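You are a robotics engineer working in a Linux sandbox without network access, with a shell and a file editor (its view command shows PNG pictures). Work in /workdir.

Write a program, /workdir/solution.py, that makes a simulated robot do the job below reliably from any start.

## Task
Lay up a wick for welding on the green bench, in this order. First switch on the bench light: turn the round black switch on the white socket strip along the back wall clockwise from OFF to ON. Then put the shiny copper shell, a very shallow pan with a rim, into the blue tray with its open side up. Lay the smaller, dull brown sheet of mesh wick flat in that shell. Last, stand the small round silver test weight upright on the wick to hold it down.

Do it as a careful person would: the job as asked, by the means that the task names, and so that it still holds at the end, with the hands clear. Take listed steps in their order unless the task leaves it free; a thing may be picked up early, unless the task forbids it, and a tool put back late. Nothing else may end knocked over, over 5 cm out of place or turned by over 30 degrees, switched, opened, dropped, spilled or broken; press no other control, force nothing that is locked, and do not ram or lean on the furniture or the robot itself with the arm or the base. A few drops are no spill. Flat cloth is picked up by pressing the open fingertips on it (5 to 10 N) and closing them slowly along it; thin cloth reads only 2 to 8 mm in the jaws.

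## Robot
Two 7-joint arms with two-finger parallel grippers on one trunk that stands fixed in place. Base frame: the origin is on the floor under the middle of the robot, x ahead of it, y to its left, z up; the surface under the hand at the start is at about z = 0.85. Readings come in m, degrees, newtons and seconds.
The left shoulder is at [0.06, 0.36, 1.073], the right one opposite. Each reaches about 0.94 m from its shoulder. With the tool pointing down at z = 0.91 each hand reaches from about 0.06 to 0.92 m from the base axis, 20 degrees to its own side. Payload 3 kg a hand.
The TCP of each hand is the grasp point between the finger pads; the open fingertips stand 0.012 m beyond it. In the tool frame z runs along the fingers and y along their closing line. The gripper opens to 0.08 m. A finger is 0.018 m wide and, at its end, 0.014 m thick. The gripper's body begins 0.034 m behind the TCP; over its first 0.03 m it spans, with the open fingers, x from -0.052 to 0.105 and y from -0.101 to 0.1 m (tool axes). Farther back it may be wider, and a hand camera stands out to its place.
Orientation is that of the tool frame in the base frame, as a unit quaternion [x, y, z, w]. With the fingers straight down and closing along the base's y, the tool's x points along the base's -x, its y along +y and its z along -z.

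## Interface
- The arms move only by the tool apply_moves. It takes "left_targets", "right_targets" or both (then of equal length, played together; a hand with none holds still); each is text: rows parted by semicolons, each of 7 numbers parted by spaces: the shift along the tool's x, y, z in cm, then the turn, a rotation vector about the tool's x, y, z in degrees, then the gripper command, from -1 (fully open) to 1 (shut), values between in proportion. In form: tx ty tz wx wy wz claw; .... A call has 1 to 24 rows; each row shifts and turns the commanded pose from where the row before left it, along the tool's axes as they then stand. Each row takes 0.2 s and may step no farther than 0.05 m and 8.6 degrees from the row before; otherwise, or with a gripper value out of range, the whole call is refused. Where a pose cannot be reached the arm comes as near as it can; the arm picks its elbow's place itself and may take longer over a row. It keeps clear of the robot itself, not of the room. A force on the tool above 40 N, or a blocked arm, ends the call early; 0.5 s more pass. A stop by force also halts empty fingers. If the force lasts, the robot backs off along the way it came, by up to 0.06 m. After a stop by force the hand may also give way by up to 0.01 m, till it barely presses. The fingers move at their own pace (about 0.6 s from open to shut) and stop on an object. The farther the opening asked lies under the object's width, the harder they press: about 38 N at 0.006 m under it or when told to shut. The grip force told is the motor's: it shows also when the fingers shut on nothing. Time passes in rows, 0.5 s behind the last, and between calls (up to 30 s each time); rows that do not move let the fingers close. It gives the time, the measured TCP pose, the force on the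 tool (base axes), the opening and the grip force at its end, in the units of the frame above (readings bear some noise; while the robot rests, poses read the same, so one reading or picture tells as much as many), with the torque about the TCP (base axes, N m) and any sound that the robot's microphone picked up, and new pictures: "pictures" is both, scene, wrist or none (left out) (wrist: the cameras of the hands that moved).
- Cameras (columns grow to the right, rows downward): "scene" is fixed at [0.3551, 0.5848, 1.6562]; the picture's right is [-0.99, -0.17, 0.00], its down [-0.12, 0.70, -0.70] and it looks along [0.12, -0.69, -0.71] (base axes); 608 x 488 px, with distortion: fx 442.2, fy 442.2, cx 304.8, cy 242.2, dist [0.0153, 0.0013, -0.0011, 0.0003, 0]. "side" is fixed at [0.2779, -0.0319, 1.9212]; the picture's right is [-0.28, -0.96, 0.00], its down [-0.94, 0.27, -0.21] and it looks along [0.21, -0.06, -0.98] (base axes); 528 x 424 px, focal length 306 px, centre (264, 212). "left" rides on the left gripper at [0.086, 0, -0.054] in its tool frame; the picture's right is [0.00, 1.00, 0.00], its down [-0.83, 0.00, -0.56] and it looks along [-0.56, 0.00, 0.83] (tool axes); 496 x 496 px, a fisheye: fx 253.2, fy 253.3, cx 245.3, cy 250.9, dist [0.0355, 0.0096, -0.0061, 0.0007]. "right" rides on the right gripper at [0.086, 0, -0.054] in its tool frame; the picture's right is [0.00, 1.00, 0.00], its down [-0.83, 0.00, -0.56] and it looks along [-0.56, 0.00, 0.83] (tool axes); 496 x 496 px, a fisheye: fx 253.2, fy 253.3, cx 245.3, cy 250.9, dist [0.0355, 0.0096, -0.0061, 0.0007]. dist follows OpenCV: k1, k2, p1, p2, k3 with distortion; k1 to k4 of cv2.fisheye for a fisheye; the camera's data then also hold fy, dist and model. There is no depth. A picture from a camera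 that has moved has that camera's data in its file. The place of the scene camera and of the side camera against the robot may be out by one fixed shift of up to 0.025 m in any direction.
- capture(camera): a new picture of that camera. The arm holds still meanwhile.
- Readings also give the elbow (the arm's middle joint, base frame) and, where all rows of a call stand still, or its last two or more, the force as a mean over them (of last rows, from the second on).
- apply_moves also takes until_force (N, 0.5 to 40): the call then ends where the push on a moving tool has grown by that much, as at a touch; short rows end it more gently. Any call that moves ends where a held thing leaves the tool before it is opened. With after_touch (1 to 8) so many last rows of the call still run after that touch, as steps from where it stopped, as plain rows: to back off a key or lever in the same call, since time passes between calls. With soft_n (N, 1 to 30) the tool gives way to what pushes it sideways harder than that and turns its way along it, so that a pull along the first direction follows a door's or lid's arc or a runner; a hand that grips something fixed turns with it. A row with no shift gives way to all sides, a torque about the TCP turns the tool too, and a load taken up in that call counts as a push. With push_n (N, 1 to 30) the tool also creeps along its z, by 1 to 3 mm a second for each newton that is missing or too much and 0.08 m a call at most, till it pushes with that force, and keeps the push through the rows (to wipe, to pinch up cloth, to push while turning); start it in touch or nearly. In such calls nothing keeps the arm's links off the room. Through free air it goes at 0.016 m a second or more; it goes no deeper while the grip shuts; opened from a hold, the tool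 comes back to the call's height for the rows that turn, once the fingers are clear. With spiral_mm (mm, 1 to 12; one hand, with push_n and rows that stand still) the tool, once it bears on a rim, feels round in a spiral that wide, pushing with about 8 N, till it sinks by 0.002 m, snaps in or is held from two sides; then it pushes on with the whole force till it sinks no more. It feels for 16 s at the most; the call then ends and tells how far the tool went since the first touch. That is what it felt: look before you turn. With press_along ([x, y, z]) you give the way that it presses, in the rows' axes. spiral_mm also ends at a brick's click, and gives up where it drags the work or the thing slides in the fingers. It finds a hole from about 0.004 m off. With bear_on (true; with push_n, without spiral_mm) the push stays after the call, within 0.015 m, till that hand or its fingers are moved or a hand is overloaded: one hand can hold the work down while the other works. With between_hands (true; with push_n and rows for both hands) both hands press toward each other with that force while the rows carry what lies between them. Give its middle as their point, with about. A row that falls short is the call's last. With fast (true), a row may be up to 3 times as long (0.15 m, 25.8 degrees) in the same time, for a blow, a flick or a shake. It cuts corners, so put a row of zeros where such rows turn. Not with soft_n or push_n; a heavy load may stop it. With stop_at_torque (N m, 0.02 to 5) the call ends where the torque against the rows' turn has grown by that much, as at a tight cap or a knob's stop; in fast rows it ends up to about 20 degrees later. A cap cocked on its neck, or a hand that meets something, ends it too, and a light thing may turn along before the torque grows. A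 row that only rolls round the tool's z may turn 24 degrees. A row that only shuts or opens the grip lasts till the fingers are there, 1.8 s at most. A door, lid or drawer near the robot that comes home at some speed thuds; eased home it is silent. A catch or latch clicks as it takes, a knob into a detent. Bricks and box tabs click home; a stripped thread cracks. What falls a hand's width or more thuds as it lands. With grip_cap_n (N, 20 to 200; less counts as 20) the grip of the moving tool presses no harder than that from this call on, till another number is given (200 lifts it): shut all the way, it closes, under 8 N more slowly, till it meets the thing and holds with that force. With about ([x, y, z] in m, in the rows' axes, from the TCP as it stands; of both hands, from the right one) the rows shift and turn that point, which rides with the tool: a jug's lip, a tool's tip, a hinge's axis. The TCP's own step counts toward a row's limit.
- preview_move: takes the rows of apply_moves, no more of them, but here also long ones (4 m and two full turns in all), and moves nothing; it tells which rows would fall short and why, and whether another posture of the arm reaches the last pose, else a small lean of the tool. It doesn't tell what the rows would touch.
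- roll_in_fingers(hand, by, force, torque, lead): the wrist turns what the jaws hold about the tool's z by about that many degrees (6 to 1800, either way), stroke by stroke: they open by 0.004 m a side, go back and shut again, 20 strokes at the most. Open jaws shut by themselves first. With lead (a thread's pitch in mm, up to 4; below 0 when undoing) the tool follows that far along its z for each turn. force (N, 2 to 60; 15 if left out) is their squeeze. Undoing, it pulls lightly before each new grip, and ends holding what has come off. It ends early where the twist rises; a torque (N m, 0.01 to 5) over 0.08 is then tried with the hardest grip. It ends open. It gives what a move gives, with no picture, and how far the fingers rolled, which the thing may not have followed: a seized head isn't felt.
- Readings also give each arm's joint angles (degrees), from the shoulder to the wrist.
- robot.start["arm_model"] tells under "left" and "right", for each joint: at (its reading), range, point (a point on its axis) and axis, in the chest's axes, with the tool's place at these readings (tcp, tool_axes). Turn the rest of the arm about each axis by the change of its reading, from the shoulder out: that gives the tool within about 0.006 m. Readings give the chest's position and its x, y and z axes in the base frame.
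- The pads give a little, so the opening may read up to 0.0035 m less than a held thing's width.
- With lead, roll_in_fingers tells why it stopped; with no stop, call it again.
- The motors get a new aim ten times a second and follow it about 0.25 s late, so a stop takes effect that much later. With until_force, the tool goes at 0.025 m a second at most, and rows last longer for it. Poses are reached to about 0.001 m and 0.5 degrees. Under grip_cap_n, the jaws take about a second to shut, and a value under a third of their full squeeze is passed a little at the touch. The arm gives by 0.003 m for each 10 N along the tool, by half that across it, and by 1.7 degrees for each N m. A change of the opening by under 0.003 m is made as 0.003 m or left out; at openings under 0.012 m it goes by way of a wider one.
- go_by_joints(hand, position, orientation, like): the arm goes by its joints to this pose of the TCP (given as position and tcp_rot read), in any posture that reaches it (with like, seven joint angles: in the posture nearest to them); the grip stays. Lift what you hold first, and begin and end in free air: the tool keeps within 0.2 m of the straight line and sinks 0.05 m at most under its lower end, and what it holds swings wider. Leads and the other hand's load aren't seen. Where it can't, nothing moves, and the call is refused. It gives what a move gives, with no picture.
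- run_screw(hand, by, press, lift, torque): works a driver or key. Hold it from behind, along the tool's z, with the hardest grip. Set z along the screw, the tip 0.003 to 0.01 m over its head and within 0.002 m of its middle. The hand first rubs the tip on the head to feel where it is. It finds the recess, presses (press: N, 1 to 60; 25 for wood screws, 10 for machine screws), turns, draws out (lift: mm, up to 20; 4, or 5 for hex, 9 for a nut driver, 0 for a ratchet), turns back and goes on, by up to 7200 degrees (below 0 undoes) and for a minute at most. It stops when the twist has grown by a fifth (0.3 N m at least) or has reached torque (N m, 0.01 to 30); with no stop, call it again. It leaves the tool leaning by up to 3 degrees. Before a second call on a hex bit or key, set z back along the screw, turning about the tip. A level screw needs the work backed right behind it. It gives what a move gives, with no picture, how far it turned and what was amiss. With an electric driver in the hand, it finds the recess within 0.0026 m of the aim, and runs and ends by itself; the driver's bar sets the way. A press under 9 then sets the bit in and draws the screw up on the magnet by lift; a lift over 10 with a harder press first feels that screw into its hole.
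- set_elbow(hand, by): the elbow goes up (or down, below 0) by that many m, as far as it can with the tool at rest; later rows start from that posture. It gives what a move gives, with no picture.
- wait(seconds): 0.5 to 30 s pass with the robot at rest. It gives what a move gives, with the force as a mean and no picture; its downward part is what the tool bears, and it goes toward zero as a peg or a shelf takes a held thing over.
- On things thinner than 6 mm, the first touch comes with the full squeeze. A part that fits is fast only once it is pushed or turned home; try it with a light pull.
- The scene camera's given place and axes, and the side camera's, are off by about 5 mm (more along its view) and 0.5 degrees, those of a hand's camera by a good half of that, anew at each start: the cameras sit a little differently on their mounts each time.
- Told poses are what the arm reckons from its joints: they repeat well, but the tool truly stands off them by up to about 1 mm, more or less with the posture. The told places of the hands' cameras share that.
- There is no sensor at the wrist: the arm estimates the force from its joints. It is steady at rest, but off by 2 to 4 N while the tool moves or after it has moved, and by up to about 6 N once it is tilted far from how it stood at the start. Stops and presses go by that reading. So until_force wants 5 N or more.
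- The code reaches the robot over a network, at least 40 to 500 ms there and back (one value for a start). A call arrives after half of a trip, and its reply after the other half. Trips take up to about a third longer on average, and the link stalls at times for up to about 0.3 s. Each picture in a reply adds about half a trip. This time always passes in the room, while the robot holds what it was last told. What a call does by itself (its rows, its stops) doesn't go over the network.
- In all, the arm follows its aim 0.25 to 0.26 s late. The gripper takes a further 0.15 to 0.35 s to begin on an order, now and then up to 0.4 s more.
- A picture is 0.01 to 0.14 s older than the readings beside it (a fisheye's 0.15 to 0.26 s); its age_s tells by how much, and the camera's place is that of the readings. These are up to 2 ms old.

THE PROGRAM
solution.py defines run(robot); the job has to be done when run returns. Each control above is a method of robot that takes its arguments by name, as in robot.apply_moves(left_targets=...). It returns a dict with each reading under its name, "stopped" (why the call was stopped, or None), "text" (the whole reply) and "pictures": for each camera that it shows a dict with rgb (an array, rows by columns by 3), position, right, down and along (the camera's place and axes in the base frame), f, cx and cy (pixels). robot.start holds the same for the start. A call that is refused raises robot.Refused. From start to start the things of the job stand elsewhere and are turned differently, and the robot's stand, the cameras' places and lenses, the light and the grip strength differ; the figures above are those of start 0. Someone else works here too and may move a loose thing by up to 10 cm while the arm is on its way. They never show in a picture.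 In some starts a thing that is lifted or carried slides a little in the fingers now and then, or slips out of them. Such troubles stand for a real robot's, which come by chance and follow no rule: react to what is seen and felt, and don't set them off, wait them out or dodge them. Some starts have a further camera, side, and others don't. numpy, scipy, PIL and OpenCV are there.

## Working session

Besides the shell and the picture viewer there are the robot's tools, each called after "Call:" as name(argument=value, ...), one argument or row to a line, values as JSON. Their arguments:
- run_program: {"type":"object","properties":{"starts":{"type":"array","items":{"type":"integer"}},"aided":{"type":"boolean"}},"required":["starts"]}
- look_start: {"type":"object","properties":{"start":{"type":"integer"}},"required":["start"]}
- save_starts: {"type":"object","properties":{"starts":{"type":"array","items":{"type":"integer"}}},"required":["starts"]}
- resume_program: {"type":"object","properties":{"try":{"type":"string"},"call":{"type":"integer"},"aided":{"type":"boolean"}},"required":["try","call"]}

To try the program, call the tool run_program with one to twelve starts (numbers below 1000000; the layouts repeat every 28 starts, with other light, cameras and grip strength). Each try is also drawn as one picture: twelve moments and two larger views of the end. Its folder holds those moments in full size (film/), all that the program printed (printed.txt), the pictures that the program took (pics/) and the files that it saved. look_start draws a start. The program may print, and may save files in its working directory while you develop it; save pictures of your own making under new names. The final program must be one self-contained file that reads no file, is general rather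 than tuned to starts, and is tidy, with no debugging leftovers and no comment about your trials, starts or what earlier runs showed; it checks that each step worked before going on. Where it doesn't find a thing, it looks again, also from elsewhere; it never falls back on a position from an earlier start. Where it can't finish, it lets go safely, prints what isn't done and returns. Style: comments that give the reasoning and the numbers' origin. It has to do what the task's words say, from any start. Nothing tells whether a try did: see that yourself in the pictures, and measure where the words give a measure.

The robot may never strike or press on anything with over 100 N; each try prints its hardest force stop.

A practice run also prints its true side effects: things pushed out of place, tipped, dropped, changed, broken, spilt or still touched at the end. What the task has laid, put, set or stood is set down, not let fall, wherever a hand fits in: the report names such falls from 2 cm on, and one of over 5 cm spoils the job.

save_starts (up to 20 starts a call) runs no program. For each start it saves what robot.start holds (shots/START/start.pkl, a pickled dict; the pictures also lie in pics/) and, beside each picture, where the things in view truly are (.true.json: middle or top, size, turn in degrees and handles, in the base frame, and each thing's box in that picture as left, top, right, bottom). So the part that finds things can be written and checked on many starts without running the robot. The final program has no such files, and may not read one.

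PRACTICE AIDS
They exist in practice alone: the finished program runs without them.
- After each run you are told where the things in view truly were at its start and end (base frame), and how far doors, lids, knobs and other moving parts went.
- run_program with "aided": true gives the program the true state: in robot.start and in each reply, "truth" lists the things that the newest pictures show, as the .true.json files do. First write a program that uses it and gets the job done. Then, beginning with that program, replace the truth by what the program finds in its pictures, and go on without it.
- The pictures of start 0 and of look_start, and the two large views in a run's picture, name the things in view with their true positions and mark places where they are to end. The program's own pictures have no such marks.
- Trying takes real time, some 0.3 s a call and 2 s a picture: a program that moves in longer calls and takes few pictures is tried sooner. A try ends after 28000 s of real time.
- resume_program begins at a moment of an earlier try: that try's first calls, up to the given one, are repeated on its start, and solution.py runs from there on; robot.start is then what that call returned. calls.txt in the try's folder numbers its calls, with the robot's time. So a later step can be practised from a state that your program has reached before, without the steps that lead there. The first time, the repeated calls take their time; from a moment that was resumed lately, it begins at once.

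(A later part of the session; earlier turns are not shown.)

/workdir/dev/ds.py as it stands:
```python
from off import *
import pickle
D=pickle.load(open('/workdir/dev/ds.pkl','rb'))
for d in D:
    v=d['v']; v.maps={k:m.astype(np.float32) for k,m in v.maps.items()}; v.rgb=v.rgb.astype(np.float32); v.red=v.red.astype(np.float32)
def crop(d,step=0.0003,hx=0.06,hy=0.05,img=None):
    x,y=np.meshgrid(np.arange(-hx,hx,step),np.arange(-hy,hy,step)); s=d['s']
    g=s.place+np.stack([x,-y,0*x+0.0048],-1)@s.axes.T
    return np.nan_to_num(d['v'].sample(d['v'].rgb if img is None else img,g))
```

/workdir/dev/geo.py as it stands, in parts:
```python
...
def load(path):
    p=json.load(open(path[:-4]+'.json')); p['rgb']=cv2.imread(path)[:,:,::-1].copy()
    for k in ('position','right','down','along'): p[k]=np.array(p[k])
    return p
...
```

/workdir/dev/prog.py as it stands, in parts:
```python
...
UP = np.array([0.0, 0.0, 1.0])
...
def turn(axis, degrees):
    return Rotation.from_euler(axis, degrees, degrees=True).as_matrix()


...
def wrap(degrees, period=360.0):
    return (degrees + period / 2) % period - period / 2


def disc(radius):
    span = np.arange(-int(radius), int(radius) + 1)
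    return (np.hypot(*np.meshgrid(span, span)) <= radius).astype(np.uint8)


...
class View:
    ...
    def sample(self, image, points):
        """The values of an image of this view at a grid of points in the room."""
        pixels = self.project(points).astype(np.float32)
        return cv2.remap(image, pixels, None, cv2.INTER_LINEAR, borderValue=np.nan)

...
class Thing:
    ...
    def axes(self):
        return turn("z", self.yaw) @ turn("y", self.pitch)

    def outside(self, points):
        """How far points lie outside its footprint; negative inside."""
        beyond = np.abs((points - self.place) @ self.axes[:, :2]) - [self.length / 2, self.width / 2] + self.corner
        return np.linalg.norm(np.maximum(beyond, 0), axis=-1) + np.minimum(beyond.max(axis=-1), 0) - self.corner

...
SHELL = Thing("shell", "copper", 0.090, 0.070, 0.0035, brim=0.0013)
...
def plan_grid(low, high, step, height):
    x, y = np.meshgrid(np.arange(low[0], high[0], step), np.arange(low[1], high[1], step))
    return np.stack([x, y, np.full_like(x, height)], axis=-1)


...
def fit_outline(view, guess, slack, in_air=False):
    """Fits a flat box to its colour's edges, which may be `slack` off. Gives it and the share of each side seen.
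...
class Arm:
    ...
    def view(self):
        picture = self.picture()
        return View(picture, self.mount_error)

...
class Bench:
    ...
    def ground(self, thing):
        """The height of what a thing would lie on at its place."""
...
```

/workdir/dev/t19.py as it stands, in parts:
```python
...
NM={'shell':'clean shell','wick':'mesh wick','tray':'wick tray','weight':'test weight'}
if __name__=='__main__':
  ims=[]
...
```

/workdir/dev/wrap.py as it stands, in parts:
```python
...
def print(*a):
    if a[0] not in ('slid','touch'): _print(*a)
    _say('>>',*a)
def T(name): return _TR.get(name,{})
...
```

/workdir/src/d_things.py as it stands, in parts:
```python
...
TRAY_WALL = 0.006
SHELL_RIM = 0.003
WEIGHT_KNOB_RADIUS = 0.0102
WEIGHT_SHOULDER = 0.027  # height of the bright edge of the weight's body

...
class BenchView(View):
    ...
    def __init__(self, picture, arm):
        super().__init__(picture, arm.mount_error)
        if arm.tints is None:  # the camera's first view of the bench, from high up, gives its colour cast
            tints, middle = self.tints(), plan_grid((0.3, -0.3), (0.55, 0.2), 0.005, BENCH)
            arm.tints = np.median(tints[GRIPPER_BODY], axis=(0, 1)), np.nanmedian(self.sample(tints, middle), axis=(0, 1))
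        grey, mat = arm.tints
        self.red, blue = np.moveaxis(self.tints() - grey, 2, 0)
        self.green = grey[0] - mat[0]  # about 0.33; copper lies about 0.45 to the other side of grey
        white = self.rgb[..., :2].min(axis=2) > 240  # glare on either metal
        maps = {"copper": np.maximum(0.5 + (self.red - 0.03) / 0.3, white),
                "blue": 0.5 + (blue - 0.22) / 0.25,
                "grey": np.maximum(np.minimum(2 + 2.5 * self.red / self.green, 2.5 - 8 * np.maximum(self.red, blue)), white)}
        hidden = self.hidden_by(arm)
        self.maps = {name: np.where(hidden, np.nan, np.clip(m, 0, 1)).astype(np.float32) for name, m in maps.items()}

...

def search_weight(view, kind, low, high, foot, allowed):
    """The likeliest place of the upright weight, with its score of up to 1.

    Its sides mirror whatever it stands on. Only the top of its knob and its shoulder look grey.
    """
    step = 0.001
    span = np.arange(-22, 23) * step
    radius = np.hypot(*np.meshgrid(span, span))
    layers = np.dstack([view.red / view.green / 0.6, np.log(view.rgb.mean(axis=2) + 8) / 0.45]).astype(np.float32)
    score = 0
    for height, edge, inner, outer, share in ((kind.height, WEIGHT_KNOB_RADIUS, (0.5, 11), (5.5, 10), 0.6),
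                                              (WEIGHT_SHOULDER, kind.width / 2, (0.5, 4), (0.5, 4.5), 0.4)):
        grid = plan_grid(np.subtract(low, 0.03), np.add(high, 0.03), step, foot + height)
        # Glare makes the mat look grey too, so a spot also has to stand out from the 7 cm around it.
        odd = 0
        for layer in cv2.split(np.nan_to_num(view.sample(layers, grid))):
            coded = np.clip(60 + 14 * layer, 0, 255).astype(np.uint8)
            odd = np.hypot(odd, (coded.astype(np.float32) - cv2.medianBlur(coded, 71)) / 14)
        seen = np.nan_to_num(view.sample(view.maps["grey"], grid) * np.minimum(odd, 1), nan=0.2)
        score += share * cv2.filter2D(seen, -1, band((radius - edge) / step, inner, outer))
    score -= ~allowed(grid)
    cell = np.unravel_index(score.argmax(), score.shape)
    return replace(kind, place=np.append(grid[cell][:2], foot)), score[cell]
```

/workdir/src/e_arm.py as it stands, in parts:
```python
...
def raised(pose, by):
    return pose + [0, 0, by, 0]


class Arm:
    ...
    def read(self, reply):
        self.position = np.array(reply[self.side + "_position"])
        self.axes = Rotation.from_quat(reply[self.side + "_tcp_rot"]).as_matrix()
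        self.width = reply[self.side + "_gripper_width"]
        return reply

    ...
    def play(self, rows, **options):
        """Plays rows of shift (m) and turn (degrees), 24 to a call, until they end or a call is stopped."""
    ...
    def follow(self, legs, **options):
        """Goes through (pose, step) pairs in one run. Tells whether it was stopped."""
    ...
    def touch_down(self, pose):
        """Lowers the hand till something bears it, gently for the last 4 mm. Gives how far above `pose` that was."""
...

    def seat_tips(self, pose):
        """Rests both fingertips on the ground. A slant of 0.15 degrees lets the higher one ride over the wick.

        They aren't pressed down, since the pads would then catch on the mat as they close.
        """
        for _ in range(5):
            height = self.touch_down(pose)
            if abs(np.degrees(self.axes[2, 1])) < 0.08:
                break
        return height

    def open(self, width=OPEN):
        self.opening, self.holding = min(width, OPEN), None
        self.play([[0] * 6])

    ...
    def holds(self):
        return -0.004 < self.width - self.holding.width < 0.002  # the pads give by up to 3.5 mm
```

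View /workdir/dev/m.png

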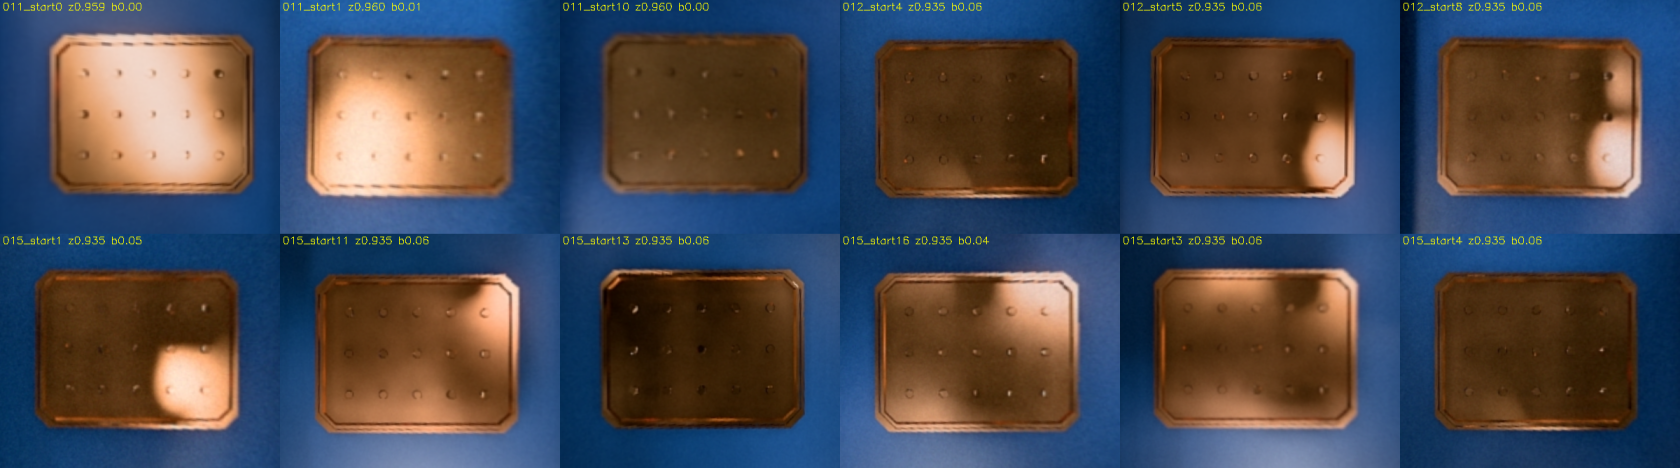

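```bash
cd /workdir/dev && cat > t45.py <<'E'
from ds import *
import time
from scipy import ndimage
WICK=P.WICK
def search(view,shell,par):
    step=0.0005; half=200
    span=np.arange(-half,half+1)*step
    x,y=np.meshgrid(span,span)
    grid=shell.place+np.stack([x,y,0*x+0.0048],-1)@shell.axes.T
    shade=np.nan_to_num(view.sample(np.log(view.rgb.mean(axis=2)+8),grid))
    if par['med']: shade=cv2.medianBlur(shade,par['med'])
    cop=np.nan_to_num(2*view.sample(view.maps['copper'],grid)-1)*(shell.outside(grid)>0.0015)
    layers=np.dstack([shade,cop]).astype(np.float32)
    L,W=76,56
    best=(-9,)
    for yaw in par['yaws']:
        M=cv2.getRotationMatrix2D((half,half),float(yaw),1)
        s,c=cv2.split(cv2.warpAffine(layers,M,(2*half+1,)*2))
        score=par['area']*cv2.blur(c,(2*L+1,2*W+1)); sides=[]
        for ax,(h,l) in enumerate(((W,L),(L,W))): # ax 0: edges across rows (long sides)
            g=np.abs(ndimage.uniform_filter1d(ndimage.gaussian_filter1d(s,par['sig'],axis=ax,order=1),par['along'],axis=1-ax))
            g=g/(g+par['g0'])
            e=ndimage.uniform_filter1d(g,2*l-6,axis=1-ax)
            ins=ndimage.uniform_filter1d(e,par['inw'],axis=ax)
            for sg in(-1,1):
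                sides.append(np.roll(e,-sg*h,ax)-par['inner']*np.roll(ins,-sg*(h-par['ind']),ax))
            score=score-par['all']*ndimage.uniform_filter1d(e,2*h-8,axis=ax)
        sides=np.array(sides)
        score=score+sides.mean(0)+par['min']*sides.min(0)
        score=score[half-110:half+111,half-110:half+111]
        i,j=np.unravel_index(score.argmax(),score.shape)
        if score[i,j]>best[0]: best=(score[i,j],yaw,(j-110)*step,(i-110)*step,sides[:,i+half-110,j+half-110])
    sc,yaw,a,b,sides=best
    t=P.replace(WICK,yaw=shell.yaw+yaw,place=shell.place); return P.replace(t,place=shell.place+t.axes@[a,b,0.0035]),sc,sides
def one(a):
    k,par=a; d=D[k]
    s,sd=P.fit_outline(d['v'],d['s'],0.006)
    t,sc,sides=search(d['v'],s,par)
    # compare relative to the shell
    e=(t.place-s.place)[:2]-(d['w'].place-d['s'].place)[:2]
    return k,np.linalg.norm(e)*1000,abs(P.wrap(t.yaw-d['w'].yaw,180)),sc,sides,np.linalg.norm((s.place-d['s'].place)[:2])*1000
base=dict(med=0,yaws=range(-24,25,2),area=2,sig=1.0,along=15,g0=0.012,inw=9,ind=8,inner=0.7,all=0.3,min=0.5)
if __name__=='__main__':
    from multiprocessing import Pool
    cv2.setNumThreads(1)
    with Pool(8) as pool:
      for ch in eval(sys.argv[1]):
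        par={**base,**ch}; t0=time.time()
        R=pool.map(one,[(k,par) for k in range(len(D))])
        on=[r for r in R if D[r[0]]['on']]; off=[r for r in R if not D[r[0]]['on']]
        bad=[r for r in on if r[1]>2 or r[2]>3]
        print(ch,'bad',len(bad),'/',len(on),'of them top view',sum(D[r[0]]['back']<0.02 for r in bad),'low',sum(D[r[0]]['z']<0.92 for r in bad),'err med %.1f'%np.median([r[1] for r in on]),'on score',np.percentile([r[3] for r in on],[0,2,10,50]).round(2),'off',np.percentile([r[3] for r in off],[50,90,100]).round(2),'%.0fs'%(time.time()-t0))
      if len(sys.argv)>2:
        for r in bad[:25]: d=D[r[0]]; print(r[0],d['run'],'z%.3f b%.2f'%(d['z'],d['back']),((d['w'].place-d['s'].place)@d['s'].axes*1000).round(),round(P.wrap(d['w'].yaw-d['s'].yaw,180)),d['tilt'],'err %.1f %.0f sc %.2f'%r[1:4],r[4].round(2),'shell err %.1f'%r[5])
E
nproc; python3 t45.py "[{}]" v
```

```text
2
{} bad 17 / 180 of them top view 3 low 9 err med 0.8 on score [0.25 0.31 0.45 0.62] off [0.37 0.99 1.09] 28s
1 011_start0 z0.960 b0.02 [-0.  1.  3.] 0 0 err 3.1 2 sc 0.37 [0.59 0.4  0.28 0.3 ] shell err 2.2
58 017_start14 z0.934 b0.00 [37. 14.  3.] 0 0 err 2.1 2 sc 1.05 [0.37 0.31 0.42 0.43] shell err 1.4
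64 017_start15 z0.905 b0.06 [ 2. -1.  3.] -1 0 err 2.2 3 sc 0.27 [0.5  0.36 0.48 0.34] shell err 1.7
67 017_start15 z0.906 b0.06 [5. 3. 3.] -3 0 err 5.8 1 sc 0.25 [0.41 0.49 0.57 0.25] shell err 1.8
73 017_start15 z0.905 b0.06 [ 2. -1.  3.] 1 0 err 0.7 3 sc 0.31 [0.44 0.45 0.55 0.36] shell err 1.8
82 017_start15 z0.905 b0.07 [34.  8.  3.] 9 0 err 15.9 11 sc 0.50 [0.39 0.26 0.28 0.66] shell err 1.0
83 017_start15 z0.935 b0.07 [34.  8.  3.] 9 0 err 5.9 11 sc 0.72 [0.27 0.27 0.28 0.62] shell err 1.6
124 017_start17 z0.936 b0.00 [-14.  -0.   3.] 5 0 err 3.4 1 sc 0.47 [0.58 0.54 0.32 0.31] shell err 1.6
134 017_start17 z0.905 b0.06 [47.  6.  0.] -5 5 err 19.8 1 sc 0.84 [0.49 0.39 0.37 0.75] shell err 2.2
135 017_start17 z0.935 b0.06 [47.  6.  0.] -5 5 err 3.0 1 sc 0.87 [0.52 0.62 0.32 0.  ] shell err 2.8
136 017_start17 z0.935 b0.00 [47.  6.  0.] -5 5 err 3.1 0 sc 1.44 [0.48 0.64 0.57 0.4 ] shell err 3.1
157 017_start18 z0.905 b0.06 [-4.  3.  3.] 0 0 err 3.2 1 sc 0.38 [0.59 0.49 0.37 0.41] shell err 0.4
158 017_start18 z0.935 b0.06 [-4.  3.  3.] 0 0 err 4.1 1 sc 0.34 [0.6  0.42 0.23 0.62] shell err 0.3
194 017_start20 z0.905 b0.06 [-2. -1.  4.] 0 1 err 2.4 0 sc 0.43 [0.64 0.66 0.37 0.38] shell err 0.8
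200 017_start20 z0.904 b0.06 [13. -0.  4.] 5 1 err 2.1 0 sc 0.61 [0.61 0.65 0.43 0.63] shell err 1.5
212 017_start20 z0.905 b0.06 [ 47. -15.   1.] 0 5 err 21.5 4 sc 0.75 [0.48 0.3  0.29 0.64] shell err 1.2
213 017_start20 z0.935 b0.06 [ 47. -15.   1.] 0 5 err 10.6 0 sc 1.01 [0.56 0.55 0.13 0.49] shell err 1.3
```

```bash
cd /workdir/dev && sed -i 's/Pool(8)/Pool(2)/' t45.py && python3 t45.py "[{'g0':0.006},{'g0':0.025},{'along':31},{'along':31,'g0':0.006},{'sig':0.6},{'sig':1.5},{'med':5},{'inner':0.4},{'inner':1.0},{'all':0},{'all':0.8},{'min':0},{'min':1},{'ind':11},{'ind':7,'inw':5},{'inw':15,'ind':11}]"
```

```text
{'g0': 0.006} bad 20 / 180 of them top view 3 low 9 err med 0.8 on score [0.17 0.21 0.33 0.5 ] off [0.33 0.97 1.07] 26s
{'g0': 0.025} bad 12 / 180 of them top view 2 low 8 err med 0.8 on score [0.31 0.37 0.51 0.68] off [0.38 1.01 1.08] 25s
{'along': 31} bad 21 / 180 of them top view 3 low 11 err med 0.8 on score [0.26 0.35 0.46 0.63] off [0.4  1.03 1.13] 26s
{'along': 31, 'g0': 0.006} bad 25 / 180 of them top view 3 low 11 err med 0.8 on score [0.2  0.27 0.34 0.52] off [0.35 1.02 1.12] 26s
{'sig': 0.6} bad 22 / 180 of them top view 3 low 12 err med 0.8 on score [0.19 0.24 0.35 0.56] off [0.36 0.98 1.08] 27s
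{'sig': 1.5} bad 13 / 180 of them top view 4 low 4 err med 0.8 on score [0.28 0.39 0.5  0.65] off [0.37 1.   1.08] 29s
{'med': 5} bad 13 / 180 of them top view 4 low 6 err med 0.8 on score [0.32 0.43 0.51 0.69] off [0.36 0.99 1.09] 28s
{'inner': 0.4} bad 17 / 180 of them top view 3 low 8 err med 0.8 on score [0.5  0.55 0.66 0.8 ] off [0.53 1.11 1.23] 27s
{'inner': 1.0} bad 13 / 180 of them top view 2 low 6 err med 0.8 on score [-0.01  0.07  0.23  0.44] off [0.22 0.88 0.95] 27s
{'all': 0} bad 14 / 180 of them top view 3 low 8 err med 0.8 on score [0.53 0.6  0.72 0.84] off [0.6 1.2 1.3] 26s
{'all': 0.8} bad 18 / 180 of them top view 3 low 10 err med 0.8 on score [-0.26 -0.2  -0.02  0.24] off [0.01 0.65 0.74] 26s
{'min': 0} bad 13 / 180 of them top view 2 low 7 err med 0.8 on score [0.11 0.14 0.23 0.38] off [0.23 0.94 1.02] 25s
{'min': 1} bad 16 / 180 of them top view 3 low 9 err med 0.8 on score [0.39 0.48 0.65 0.85] off [0.53 1.05 1.19] 22s
{'ind': 11} bad 17 / 180 of them top view 3 low 10 err med 0.8 on score [0.26 0.31 0.46 0.63] off [0.37 0.99 1.1 ] 22s
{'ind': 7, 'inw': 5} bad 14 / 180 of them top view 1 low 8 err med 0.8 on score [0.27 0.32 0.45 0.62] off [0.38 1.   1.09] 24s
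{'inw': 15, 'ind': 11} bad 17 / 180 of them top view 4 low 9 err med 0.8 on score [0.26 0.32 0.46 0.63] off [0.35 0.99 1.08] 24s
```

```bash
cd /workdir/dev && cat > t46.py <<'E'
from ds import *
import time
from scipy import ndimage
WICK=P.WICK; SHELL=P.SHELL; replace=P.replace
def search(view,shell,par):
    step,half=0.0005,220
    span=np.arange(-half,half+1)*step
    grid=shell.place+np.dstack([*np.meshgrid(span,span),np.full((len(span),)*2,SHELL.height+WICK.height)])@shell.axes.T
    copper=view.sample(view.maps['copper'],grid)
    shade=cv2.medianBlur(np.nan_to_num(view.sample(np.log(view.rgb.mean(axis=2)+8),grid)),5)
    sticks=np.nan_to_num(2*copper-1)*(shell.outside(grid)>0.0015)
    hid=cv2.dilate(np.isnan(copper).astype(np.float32),P.disc(4))
    layers=np.dstack([shade,sticks,hid]).astype(np.float32)
    size=[round(WICK.width/step),round(WICK.length/step)]
    best=(-9,)
    for yaw in par['yaws']:
        s,c,hd=cv2.split(cv2.warpAffine(layers,cv2.getRotationMatrix2D((half,half),float(yaw),1),layers.shape[:2]))
        area=ndimage.uniform_filter(c,size); sides=[]; quiet=0
        for ax in(0,1):
            g=np.abs(ndimage.uniform_filter1d(ndimage.gaussian_filter1d(s,par['sig'],axis=ax,order=1),par['along'],axis=1-ax))
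            g=np.where(hd>0,par['neu'],g/(g+par['g0']))
            e=ndimage.uniform_filter1d(g,size[1-ax]-6,axis=1-ax)
            ins=ndimage.uniform_filter1d(e,par['inw'],axis=ax)
            for sg in(-1,1): sides.append(np.roll(e,-sg*size[ax]//2,ax)-par['inner']*np.roll(ins,-sg*(size[ax]//2-par['ind']),ax))
        sides=np.array(sides)
        score=par['area']*area+sides.mean(0)+par['min']*sides.min(0)
        k=110; score=score[k:-k,k:-k]
        i,j=np.unravel_index(score.argmax(),score.shape)
        if score[i,j]>best[0]: best=(score[i,j],yaw,span[j+k],span[i+k],np.append(sides[:,i+k,j+k],area[i+k,j+k]))
    sc,yaw,a,b,sides=best
    t=P.replace(WICK,yaw=shell.yaw+yaw,place=shell.place); return P.replace(t,place=shell.place+t.axes@[a,b,0.0035]),sc,sides
def one(a):
    k,par=a; d=D[k]
    s,sd=P.fit_outline(d['v'],d['s'],0.006)
    t,sc,sides=search(d['v'],s,par)
    e=(t.place-s.place)[:2]-(d['w'].place-d['s'].place)[:2]
    return k,np.linalg.norm(e)*1000,abs(P.wrap(t.yaw-d['w'].yaw,180)),sc,sides,np.linalg.norm((s.place-d['s'].place)[:2])*1000,((t.place-s.place)@s.axes*1000).round()
base=dict(yaws=range(-20,21,2),area=2,sig=1.2,along=15,g0=0.025,inw=9,ind=8,inner=1.0,min=0.,neu=0.2)
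def show(r): d=D[r[0]]; print(r[0],d['run'],'z%.3f b%.2f'%(d['z'],d['back']),((d['w'].place-d['s'].place)@d['s'].axes*1000).round(),round(P.wrap(d['w'].yaw-d['s'].yaw,180)),d['tilt'],'err %.1f %.0f sc %.2f'%r[1:4],r[4].round(2),'shell err %.1f'%r[5],r[6])
if __name__=='__main__':
    from multiprocessing import Pool
    cv2.setNumThreads(1)
    with Pool(2) as pool:
      for ch in eval(sys.argv[1]):
        par={**base,**ch}; t0=time.time()
        R=pool.map(one,[(k,par) for k in range(len(D))])
        on=[r for r in R if D[r[0]]['on']]; off=[r for r in R if not D[r[0]]['on']]
        bad=[r for r in on if r[1]>2.5 or r[2]>3]
        print(ch,'bad',len(bad),'/',len(on),'of them top view',sum(D[r[0]]['back']<0.02 for r in bad),'low',sum(D[r[0]]['z']<0.92 for r in bad),'err med %.1f'%np.median([r[1] for r in on]),'on score',np.percentile([r[3] for r in on],[0,2,10,50]).round(2),'off',np.percentile([r[3] for r in off],[50,80,90,100]).round(2),'%.0fs'%(time.time()-t0))
      if len(sys.argv)>2:
        for r in bad[:25]: show(r)
        print('off'); 
        for r in sorted(off,key=lambda r:-r[3])[:8]: show(r)
        print('low on')
        for r in sorted(on,key=lambda r:r[3])[:5]: show(r)
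E
python3 t46.py "[{'min':0.5},{'g0':0.05},{}]" v
```

```text
{'min': 0.5} bad 5 / 180 of them top view 1 low 2 err med 0.8 on score [0.3  0.44 0.53 0.71] off [0.37 0.73 1.16 1.22] 29s
{'g0': 0.05} bad 8 / 180 of them top view 2 low 3 err med 0.7 on score [0.23 0.3  0.37 0.48] off [0.26 0.74 1.16 1.22] 29s
{} bad 5 / 180 of them top view 1 low 2 err med 0.7 on score [0.27 0.35 0.41 0.53] off [0.31 0.74 1.16 1.24] 29s
1 011_start0 z0.960 b0.02 [-0.  1.  3.] 0 0 err 9.0 2 sc 0.27 [0.45 0.2  0.04 0.39 0.  ] shell err 2.2 [ 8. -0.  3.]
64 017_start15 z0.905 b0.06 [ 2. -1.  3.] -1 0 err 2.2 3 sc 0.39 [0.41 0.37 0.4  0.38 0.  ] shell err 1.7 [ 1. -2.  3.]
73 017_start15 z0.905 b0.06 [ 2. -1.  3.] 1 0 err 1.5 3 sc 0.40 [0.4  0.41 0.44 0.37 0.  ] shell err 1.8 [ 2. -2.  3.]
161 017_start18 z0.935 b0.06 [35. -5.  3.] -5 0 err 10.1 0 sc 1.00 [0.3  0.43 0.12 0.06 0.39] shell err 0.6 [45. -7.  3.]
162 017_start18 z0.935 b0.00 [35. -5.  3.] -5 0 err 14.7 1 sc 1.20 [0.53 0.45 0.   0.14 0.46] shell err 0.7 [50. -6.  3.]
off
23 015_start3 z0.962 b0.04 [-98. -18.  -4.] 0 23 err 32.8 20 sc 1.24 [ 0.15  0.04  0.19 -0.03  0.57] shell err 1.9 [-65. -19.   3.]
21 015_start3 z0.962 b0.04 [-98. -18.  -4.] 0 23 err 32.8 20 sc 1.21 [ 0.11  0.08  0.2  -0.05  0.57] shell err 1.8 [-65. -19.   3.]
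27 015_start3 z0.962 b0.04 [-98. -18.  -4.] 0 23 err 32.7 20 sc 1.21 [ 0.08  0.06  0.14 -0.02  0.57] shell err 2.0 [-66. -19.   3.]
31 015_start3 z0.963 b0.04 [-98. -18.  -4.] 0 23 err 31.9 20 sc 1.21 [0.08 0.04 0.15 0.01 0.57] shell err 1.8 [-66. -22.   3.]
25 015_start3 z0.962 b0.03 [-98. -18.  -4.] 0 23 err 32.1 20 sc 1.14 [0.1  0.04 0.19 0.   0.53] shell err 1.9 [-66. -21.   3.]
29 015_start3 z0.963 b0.03 [-98. -18.  -4.] 0 23 err 32.0 20 sc 1.14 [ 0.14  0.01  0.2  -0.02  0.53] shell err 1.7 [-66. -22.   3.]
19 015_start3 z0.935 b0.02 [-98. -18.  -4.] 0 23 err 31.6 20 sc 0.81 [ 0.2   0.05  0.18 -0.03  0.35] shell err 1.8 [-67. -24.   3.]
22 015_start3 z1.020 b0.02 [-98. -18.  -4.] 0 23 err 31.6 20 sc 0.75 [ 0.14  0.07  0.17 -0.02  0.33] shell err 1.3 [-67. -23.   3.]
low on
1 011_start0 z0.960 b0.02 [-0.  1.  3.] 0 0 err 9.0 2 sc 0.27 [0.45 0.2  0.04 0.39 0.  ] shell err 2.2 [ 8. -0.  3.]
67 017_start15 z0.906 b0.06 [5. 3. 3.] -3 0 err 1.0 1 sc 0.32 [ 0.32  0.4  -0.04  0.6   0.  ] shell err 1.8 [5. 2. 3.]
158 017_start18 z0.935 b0.06 [-4.  3.  3.] 0 0 err 0.6 1 sc 0.32 [0.53 0.22 0.4  0.14 0.  ] shell err 0.3 [-5.  4.  3.]
85 017_start15 z0.905 b0.06 [1. 2. 3.] 1 0 err 0.2 1 sc 0.33 [0.33 0.19 0.36 0.44 0.  ] shell err 1.0 [1. 3. 3.]
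68 017_start15 z0.935 b0.06 [5. 3. 3.] -3 0 err 1.0 1 sc 0.36 [0.4  0.24 0.21 0.59 0.  ] shell err 2.1 [5. 2. 3.]
```

```bash
cd /workdir/dev && cat > t47.py <<'E'
from ds import *
def pillars(view,shell):
    shade=np.log(view.rgb.mean(axis=2)+8)
    def rough(xs,ys):
        out=[]
        for x in xs:
          for y in ys:
            g=shell.place+P.plan_grid((x-0.003,y-0.003),(x+0.003,y+0.003),0.0005,shell.height)@shell.axes.T
            out.append(np.abs(cv2.Laplacian(cv2.GaussianBlur(view.sample(shade,g),(0,0),1.5),-1)[2:-2,2:-2]).mean())
        return np.median(out)
    return rough(np.arange(-2,3)*0.0145,np.arange(-1,2)*0.0176)/rough(np.arange(-1.5,2)*0.0145,np.arange(-.5,1)*0.0176)
def pillars2(view,shell):
    shade=np.log(view.rgb.mean(axis=2)+8)
    grid=shell.place+P.plan_grid((-0.036,-0.026),(0.036,0.026),0.0005,shell.height)@shell.axes.T
    s=view.sample(shade,grid)
    r=np.abs(cv2.GaussianBlur(s,(0,0),1.6)-cv2.GaussianBlur(s,(0,0),3.2))
    loc=(grid-shell.place)@shell.axes
    near=np.hypot(P.wrap(loc[...,0],0.0145),P.wrap(loc[...,1],0.0176))
    return np.median(r[near<0.002])/np.median(r[near>0.006])
on=[];off=[]
for d in D:
    s,sd=P.fit_outline(d['v'],d['s'],0.006)
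    e=np.linalg.norm(d['w'].place[:2]-d['s'].place[:2])
    r=(pillars(d['v'],s),pillars2(d['v'],s))
    if e<0.018: on.append(r)
    elif e>0.08: off.append(r)
print(np.percentile(on,[0,50,90,98,100],axis=0).T.round(2)); print(np.percentile(off,[0,5,20,50,100],axis=0).T.round(2))
E
python3 t47.py
```

```text
[[0.41 0.89 1.23 1.47 2.65]
 [0.59 0.9  1.12 1.37 2.06]]
[[ 1.26  2.95  3.77  5.6  13.67]
 [ 2.11  3.1   3.44  4.63  6.8 ]]
```

```bash
cd /workdir && cp -r src src_v2 && python3 - <<'E'
import re
def sub(path,a,b):
    s=open(path).read(); assert s.count(a)==1,(path,a[:50],s.count(a)); open(path,'w').write(s.replace(a,b))
# ---- things
sub('src/d_things.py','''SHELL_RIM = 0.003
''','''SHELL_RIM = 0.003
PILLAR_PITCH = np.array([0.0145, 0.0176])  # of the 5 by 3 pillars in the shell, which the wick rests on
''')
sub('src/d_things.py','''def search_weight(view''','''def shows_pillars(view, shell):
    """Whether the shell lies bare and open side up: the pillars' places are then 3 to 7 times as rough as the rest."""
    spots = plan_grid((-0.036, -0.026), (0.036, 0.026), 0.0005, shell.height)
    shade = view.sample(view.shade, shell.place + spots @ shell.axes.T)
    rough = np.abs(cv2.GaussianBlur(shade, (0, 0), 1.6) - cv2.GaussianBlur(shade, (0, 0), 3.2))
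    to_pillar = np.linalg.norm(wrap(spots[..., :2], PILLAR_PITCH), axis=-1)
    return np.median(rough[to_pillar < 0.002]) > 2 * np.median(rough[to_pillar > 0.006])


def search_on_shell(view, shell):
    """The likeliest pose of the wick on or against the shell, and the share of it that sticks out.

    Both have one colour. So the wick is where faint straight edges run round a smooth field, which takes in
    whatever copper there is outside the shell.
    """
    step, half, margin = 0.0005, 280, 100
    span = np.arange(-half, half + 1) * step
    grid = shell.place + (np.dstack([*np.meshgrid(span, span)]) @ shell.axes[:, :2].T + (SHELL.height + WICK.height) * UP)
    copper = view.sample(view.maps["copper"], grid)
    layers = np.dstack([cv2.medianBlur(np.nan_to_num(view.sample(view.shade, grid)), 5),  # without the mesh's holes
                        np.nan_to_num(2 * copper - 1) * (shell.outside(grid) > 0.0015),
                        cv2.dilate(np.isnan(copper).astype(np.float32), disc(4))])
    size, best = [round(WICK.width / step), round(WICK.length / step)], (-np.inf,)
    for yaw in range(-90, 90, 2):
        turned = cv2.warpAffine(layers, cv2.getRotationMatrix2D((half, half), yaw, 1), layers.shape[:2])
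        shade, excess, hidden = cv2.split(turned)
        excess, sides = cv2.blur(excess, size[::-1]), []
        for axis in (0, 1):
            slope = np.abs(ndimage.uniform_filter1d(ndimage.gaussian_filter1d(shade, 1.2, axis, order=1), 15, 1 - axis))
            edge = np.where(hidden > 0, 0.2, slope / (slope + 0.025))  # a strong edge counts little more than a faint one
            edge = ndimage.uniform_filter1d(edge, size[1 - axis] - 6, 1 - axis)
            field = ndimage.uniform_filter1d(edge, 9, axis)  # taken 2 to 6 mm inside the edge
            sides += [np.roll(edge, way * size[axis] // 2, axis) - np.roll(field, way * (size[axis] // 2 - 8), axis)
                      for way in (-1, 1)]
        score = (2 * excess + np.mean(sides, axis=0) + 0.5 * np.min(sides, axis=0))[margin:-margin, margin:-margin]
        row, column = np.add(np.unravel_index(score.argmax(), score.shape), margin)
        best = max(best, (score.max(), shell.yaw + yaw, span[column], span[row], excess[row, column]))
    _, yaw, x, y, excess = best
    return replace(WICK, place=shell.place + turn("z", yaw) @ [x, y, 0], yaw=yaw), excess


def search_weight(view''')
sub('src/d_things.py','''layers = np.dstack([view.red / view.green / 0.6, np.log(view.rgb.mean(axis=2) + 8) / 0.45]).astype(np.float32)''','''layers = np.dstack([view.red / view.green / 0.6, view.shade / 0.45]).astype(np.float32)''')
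sub('src/d_things.py','''        grey, mat = arm.tints
''','''        grey, mat = arm.tints
        self.shade = np.log(self.rgb.mean(axis=2) + 8)
''')
# ---- arm
sub('src/e_arm.py','''        self.width = reply[self.side + "_gripper_width"]
''','''        self.width, self.squeeze = reply[self.side + "_gripper_width"], reply[self.side + "_gripper_force"]
''')
sub('src/e_arm.py','''    def seat_tips(self, pose):
        """Rests both fingertips on the ground. A slant of 0.15 degrees lets the higher one ride over the wick.

        They aren't pressed down, since the pads would then catch on the mat as they close.
        """
        for _ in range(5):
            height = self.touch_down(pose)
            if abs(np.degrees(self.axes[2, 1])) < 0.08:
                break
        return height
''','''    def level_tips(self):
        """Touches down anew till both fingertips rest on the ground.

        A slant of 0.2 degrees lets the higher one ride over a thin plate's edge. Pressing is no cure, since the
        pads then catch on the mat as they close.
        """
        pose = self.pose
        for _ in range(10):
            if abs(np.degrees(self.axes[2, 1])) < 0.1:
                return
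            self.follow([(raised(pose, 0.005), 0.005)])
            self.touch_down(pose)
            self.play([[0] * 6])
''')
sub('src/e_arm.py','''        return -0.004 < self.width - self.holding.width < 0.002  # the pads give by up to 3.5 mm
''','''        return self.squeeze > 5 and -0.004 < self.width - self.holding.width < 0.002  # the pads give by up to 3.5 mm
''')
E
grep -h "gripper_force" -r runs/017_start14/trace.txt | head -2; python3 - <<'E'
import pickle,glob,numpy as np
for r in ['015_start11','017_start14','017_start16','015_start13']:
    L=pickle.load(open(f'/workdir/runs/{r}/log.pkl','rb')); out=[]
    for e in L:
        for s in('left','right'):
            w,g=e.get(s+'_gripper_width'),e.get(s+'_gripper_force')
            if w is not None and s+'_targets' in e['kw'] and any(abs(w-x)<0.0012 for x in(0.069,0.0551,0.0296)) and (abs(w-0.07)>0.0004): out.append((round(w*1000,1),g))
    print(r,out[:24])
E
```

```text
015_start11 [(69.0, 17.5), (69.0, 17.2), (69.0, 17.2), (69.0, 17.0), (55.2, 17.9), (55.2, 18.3), (55.2, 18.2), (56.0, 0.1), (56.0, 0.0), (56.0, 0.0), (56.0, 0.1), (56.0, 0.0), (56.0, 0.1), (56.0, 0.0), (29.6, 41.0), (56.0, 0.1), (56.0, 0.0), (56.0, 0.1), (56.0, 0.1), (56.0, 0.1), (56.0, 0.1), (56.0, 0.0), (56.0, 0.1), (29.6, 40.5)]
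017_start14 [(69.0, 16.5), (69.2, 16.0), (69.0, 17.4), (69.0, 0.1), (69.0, 0.0), (69.0, 0.0), (69.0, 0.1), (69.0, 0.1), (69.0, 0.0), (69.0, 0.0), (69.0, 0.1), (69.0, 0.0), (69.0, 0.0), (69.0, 0.0), (69.0, 0.0), (69.0, 0.0), (55.2, 16.9), (55.2, 17.1), (55.2, 16.9), (55.2, 17.0), (55.8, 0.1)]
017_start16 [(69.1, 18.2), (69.1, 18.7), (69.1, 18.5), (69.1, 18.1), (55.2, 17.4), (55.2, 17.5), (55.2, 16.8), (55.2, 17.2)]
015_start13 [(69.1, 21.7), (69.1, 22.3), (69.1, 21.8), (69.1, 22.0), (69.1, 22.3), (69.6, 0.0), (69.6, 0.2), (69.6, 0.1), (69.6, 0.2), (69.6, 0.0), (69.6, 0.0), (69.6, 0.1), (69.6, 0.0), (69.6, 0.0), (69.6, 0.0), (55.0, 22.0), (55.0, 22.3), (55.0, 21.9), (55.0, 21.9)]
```

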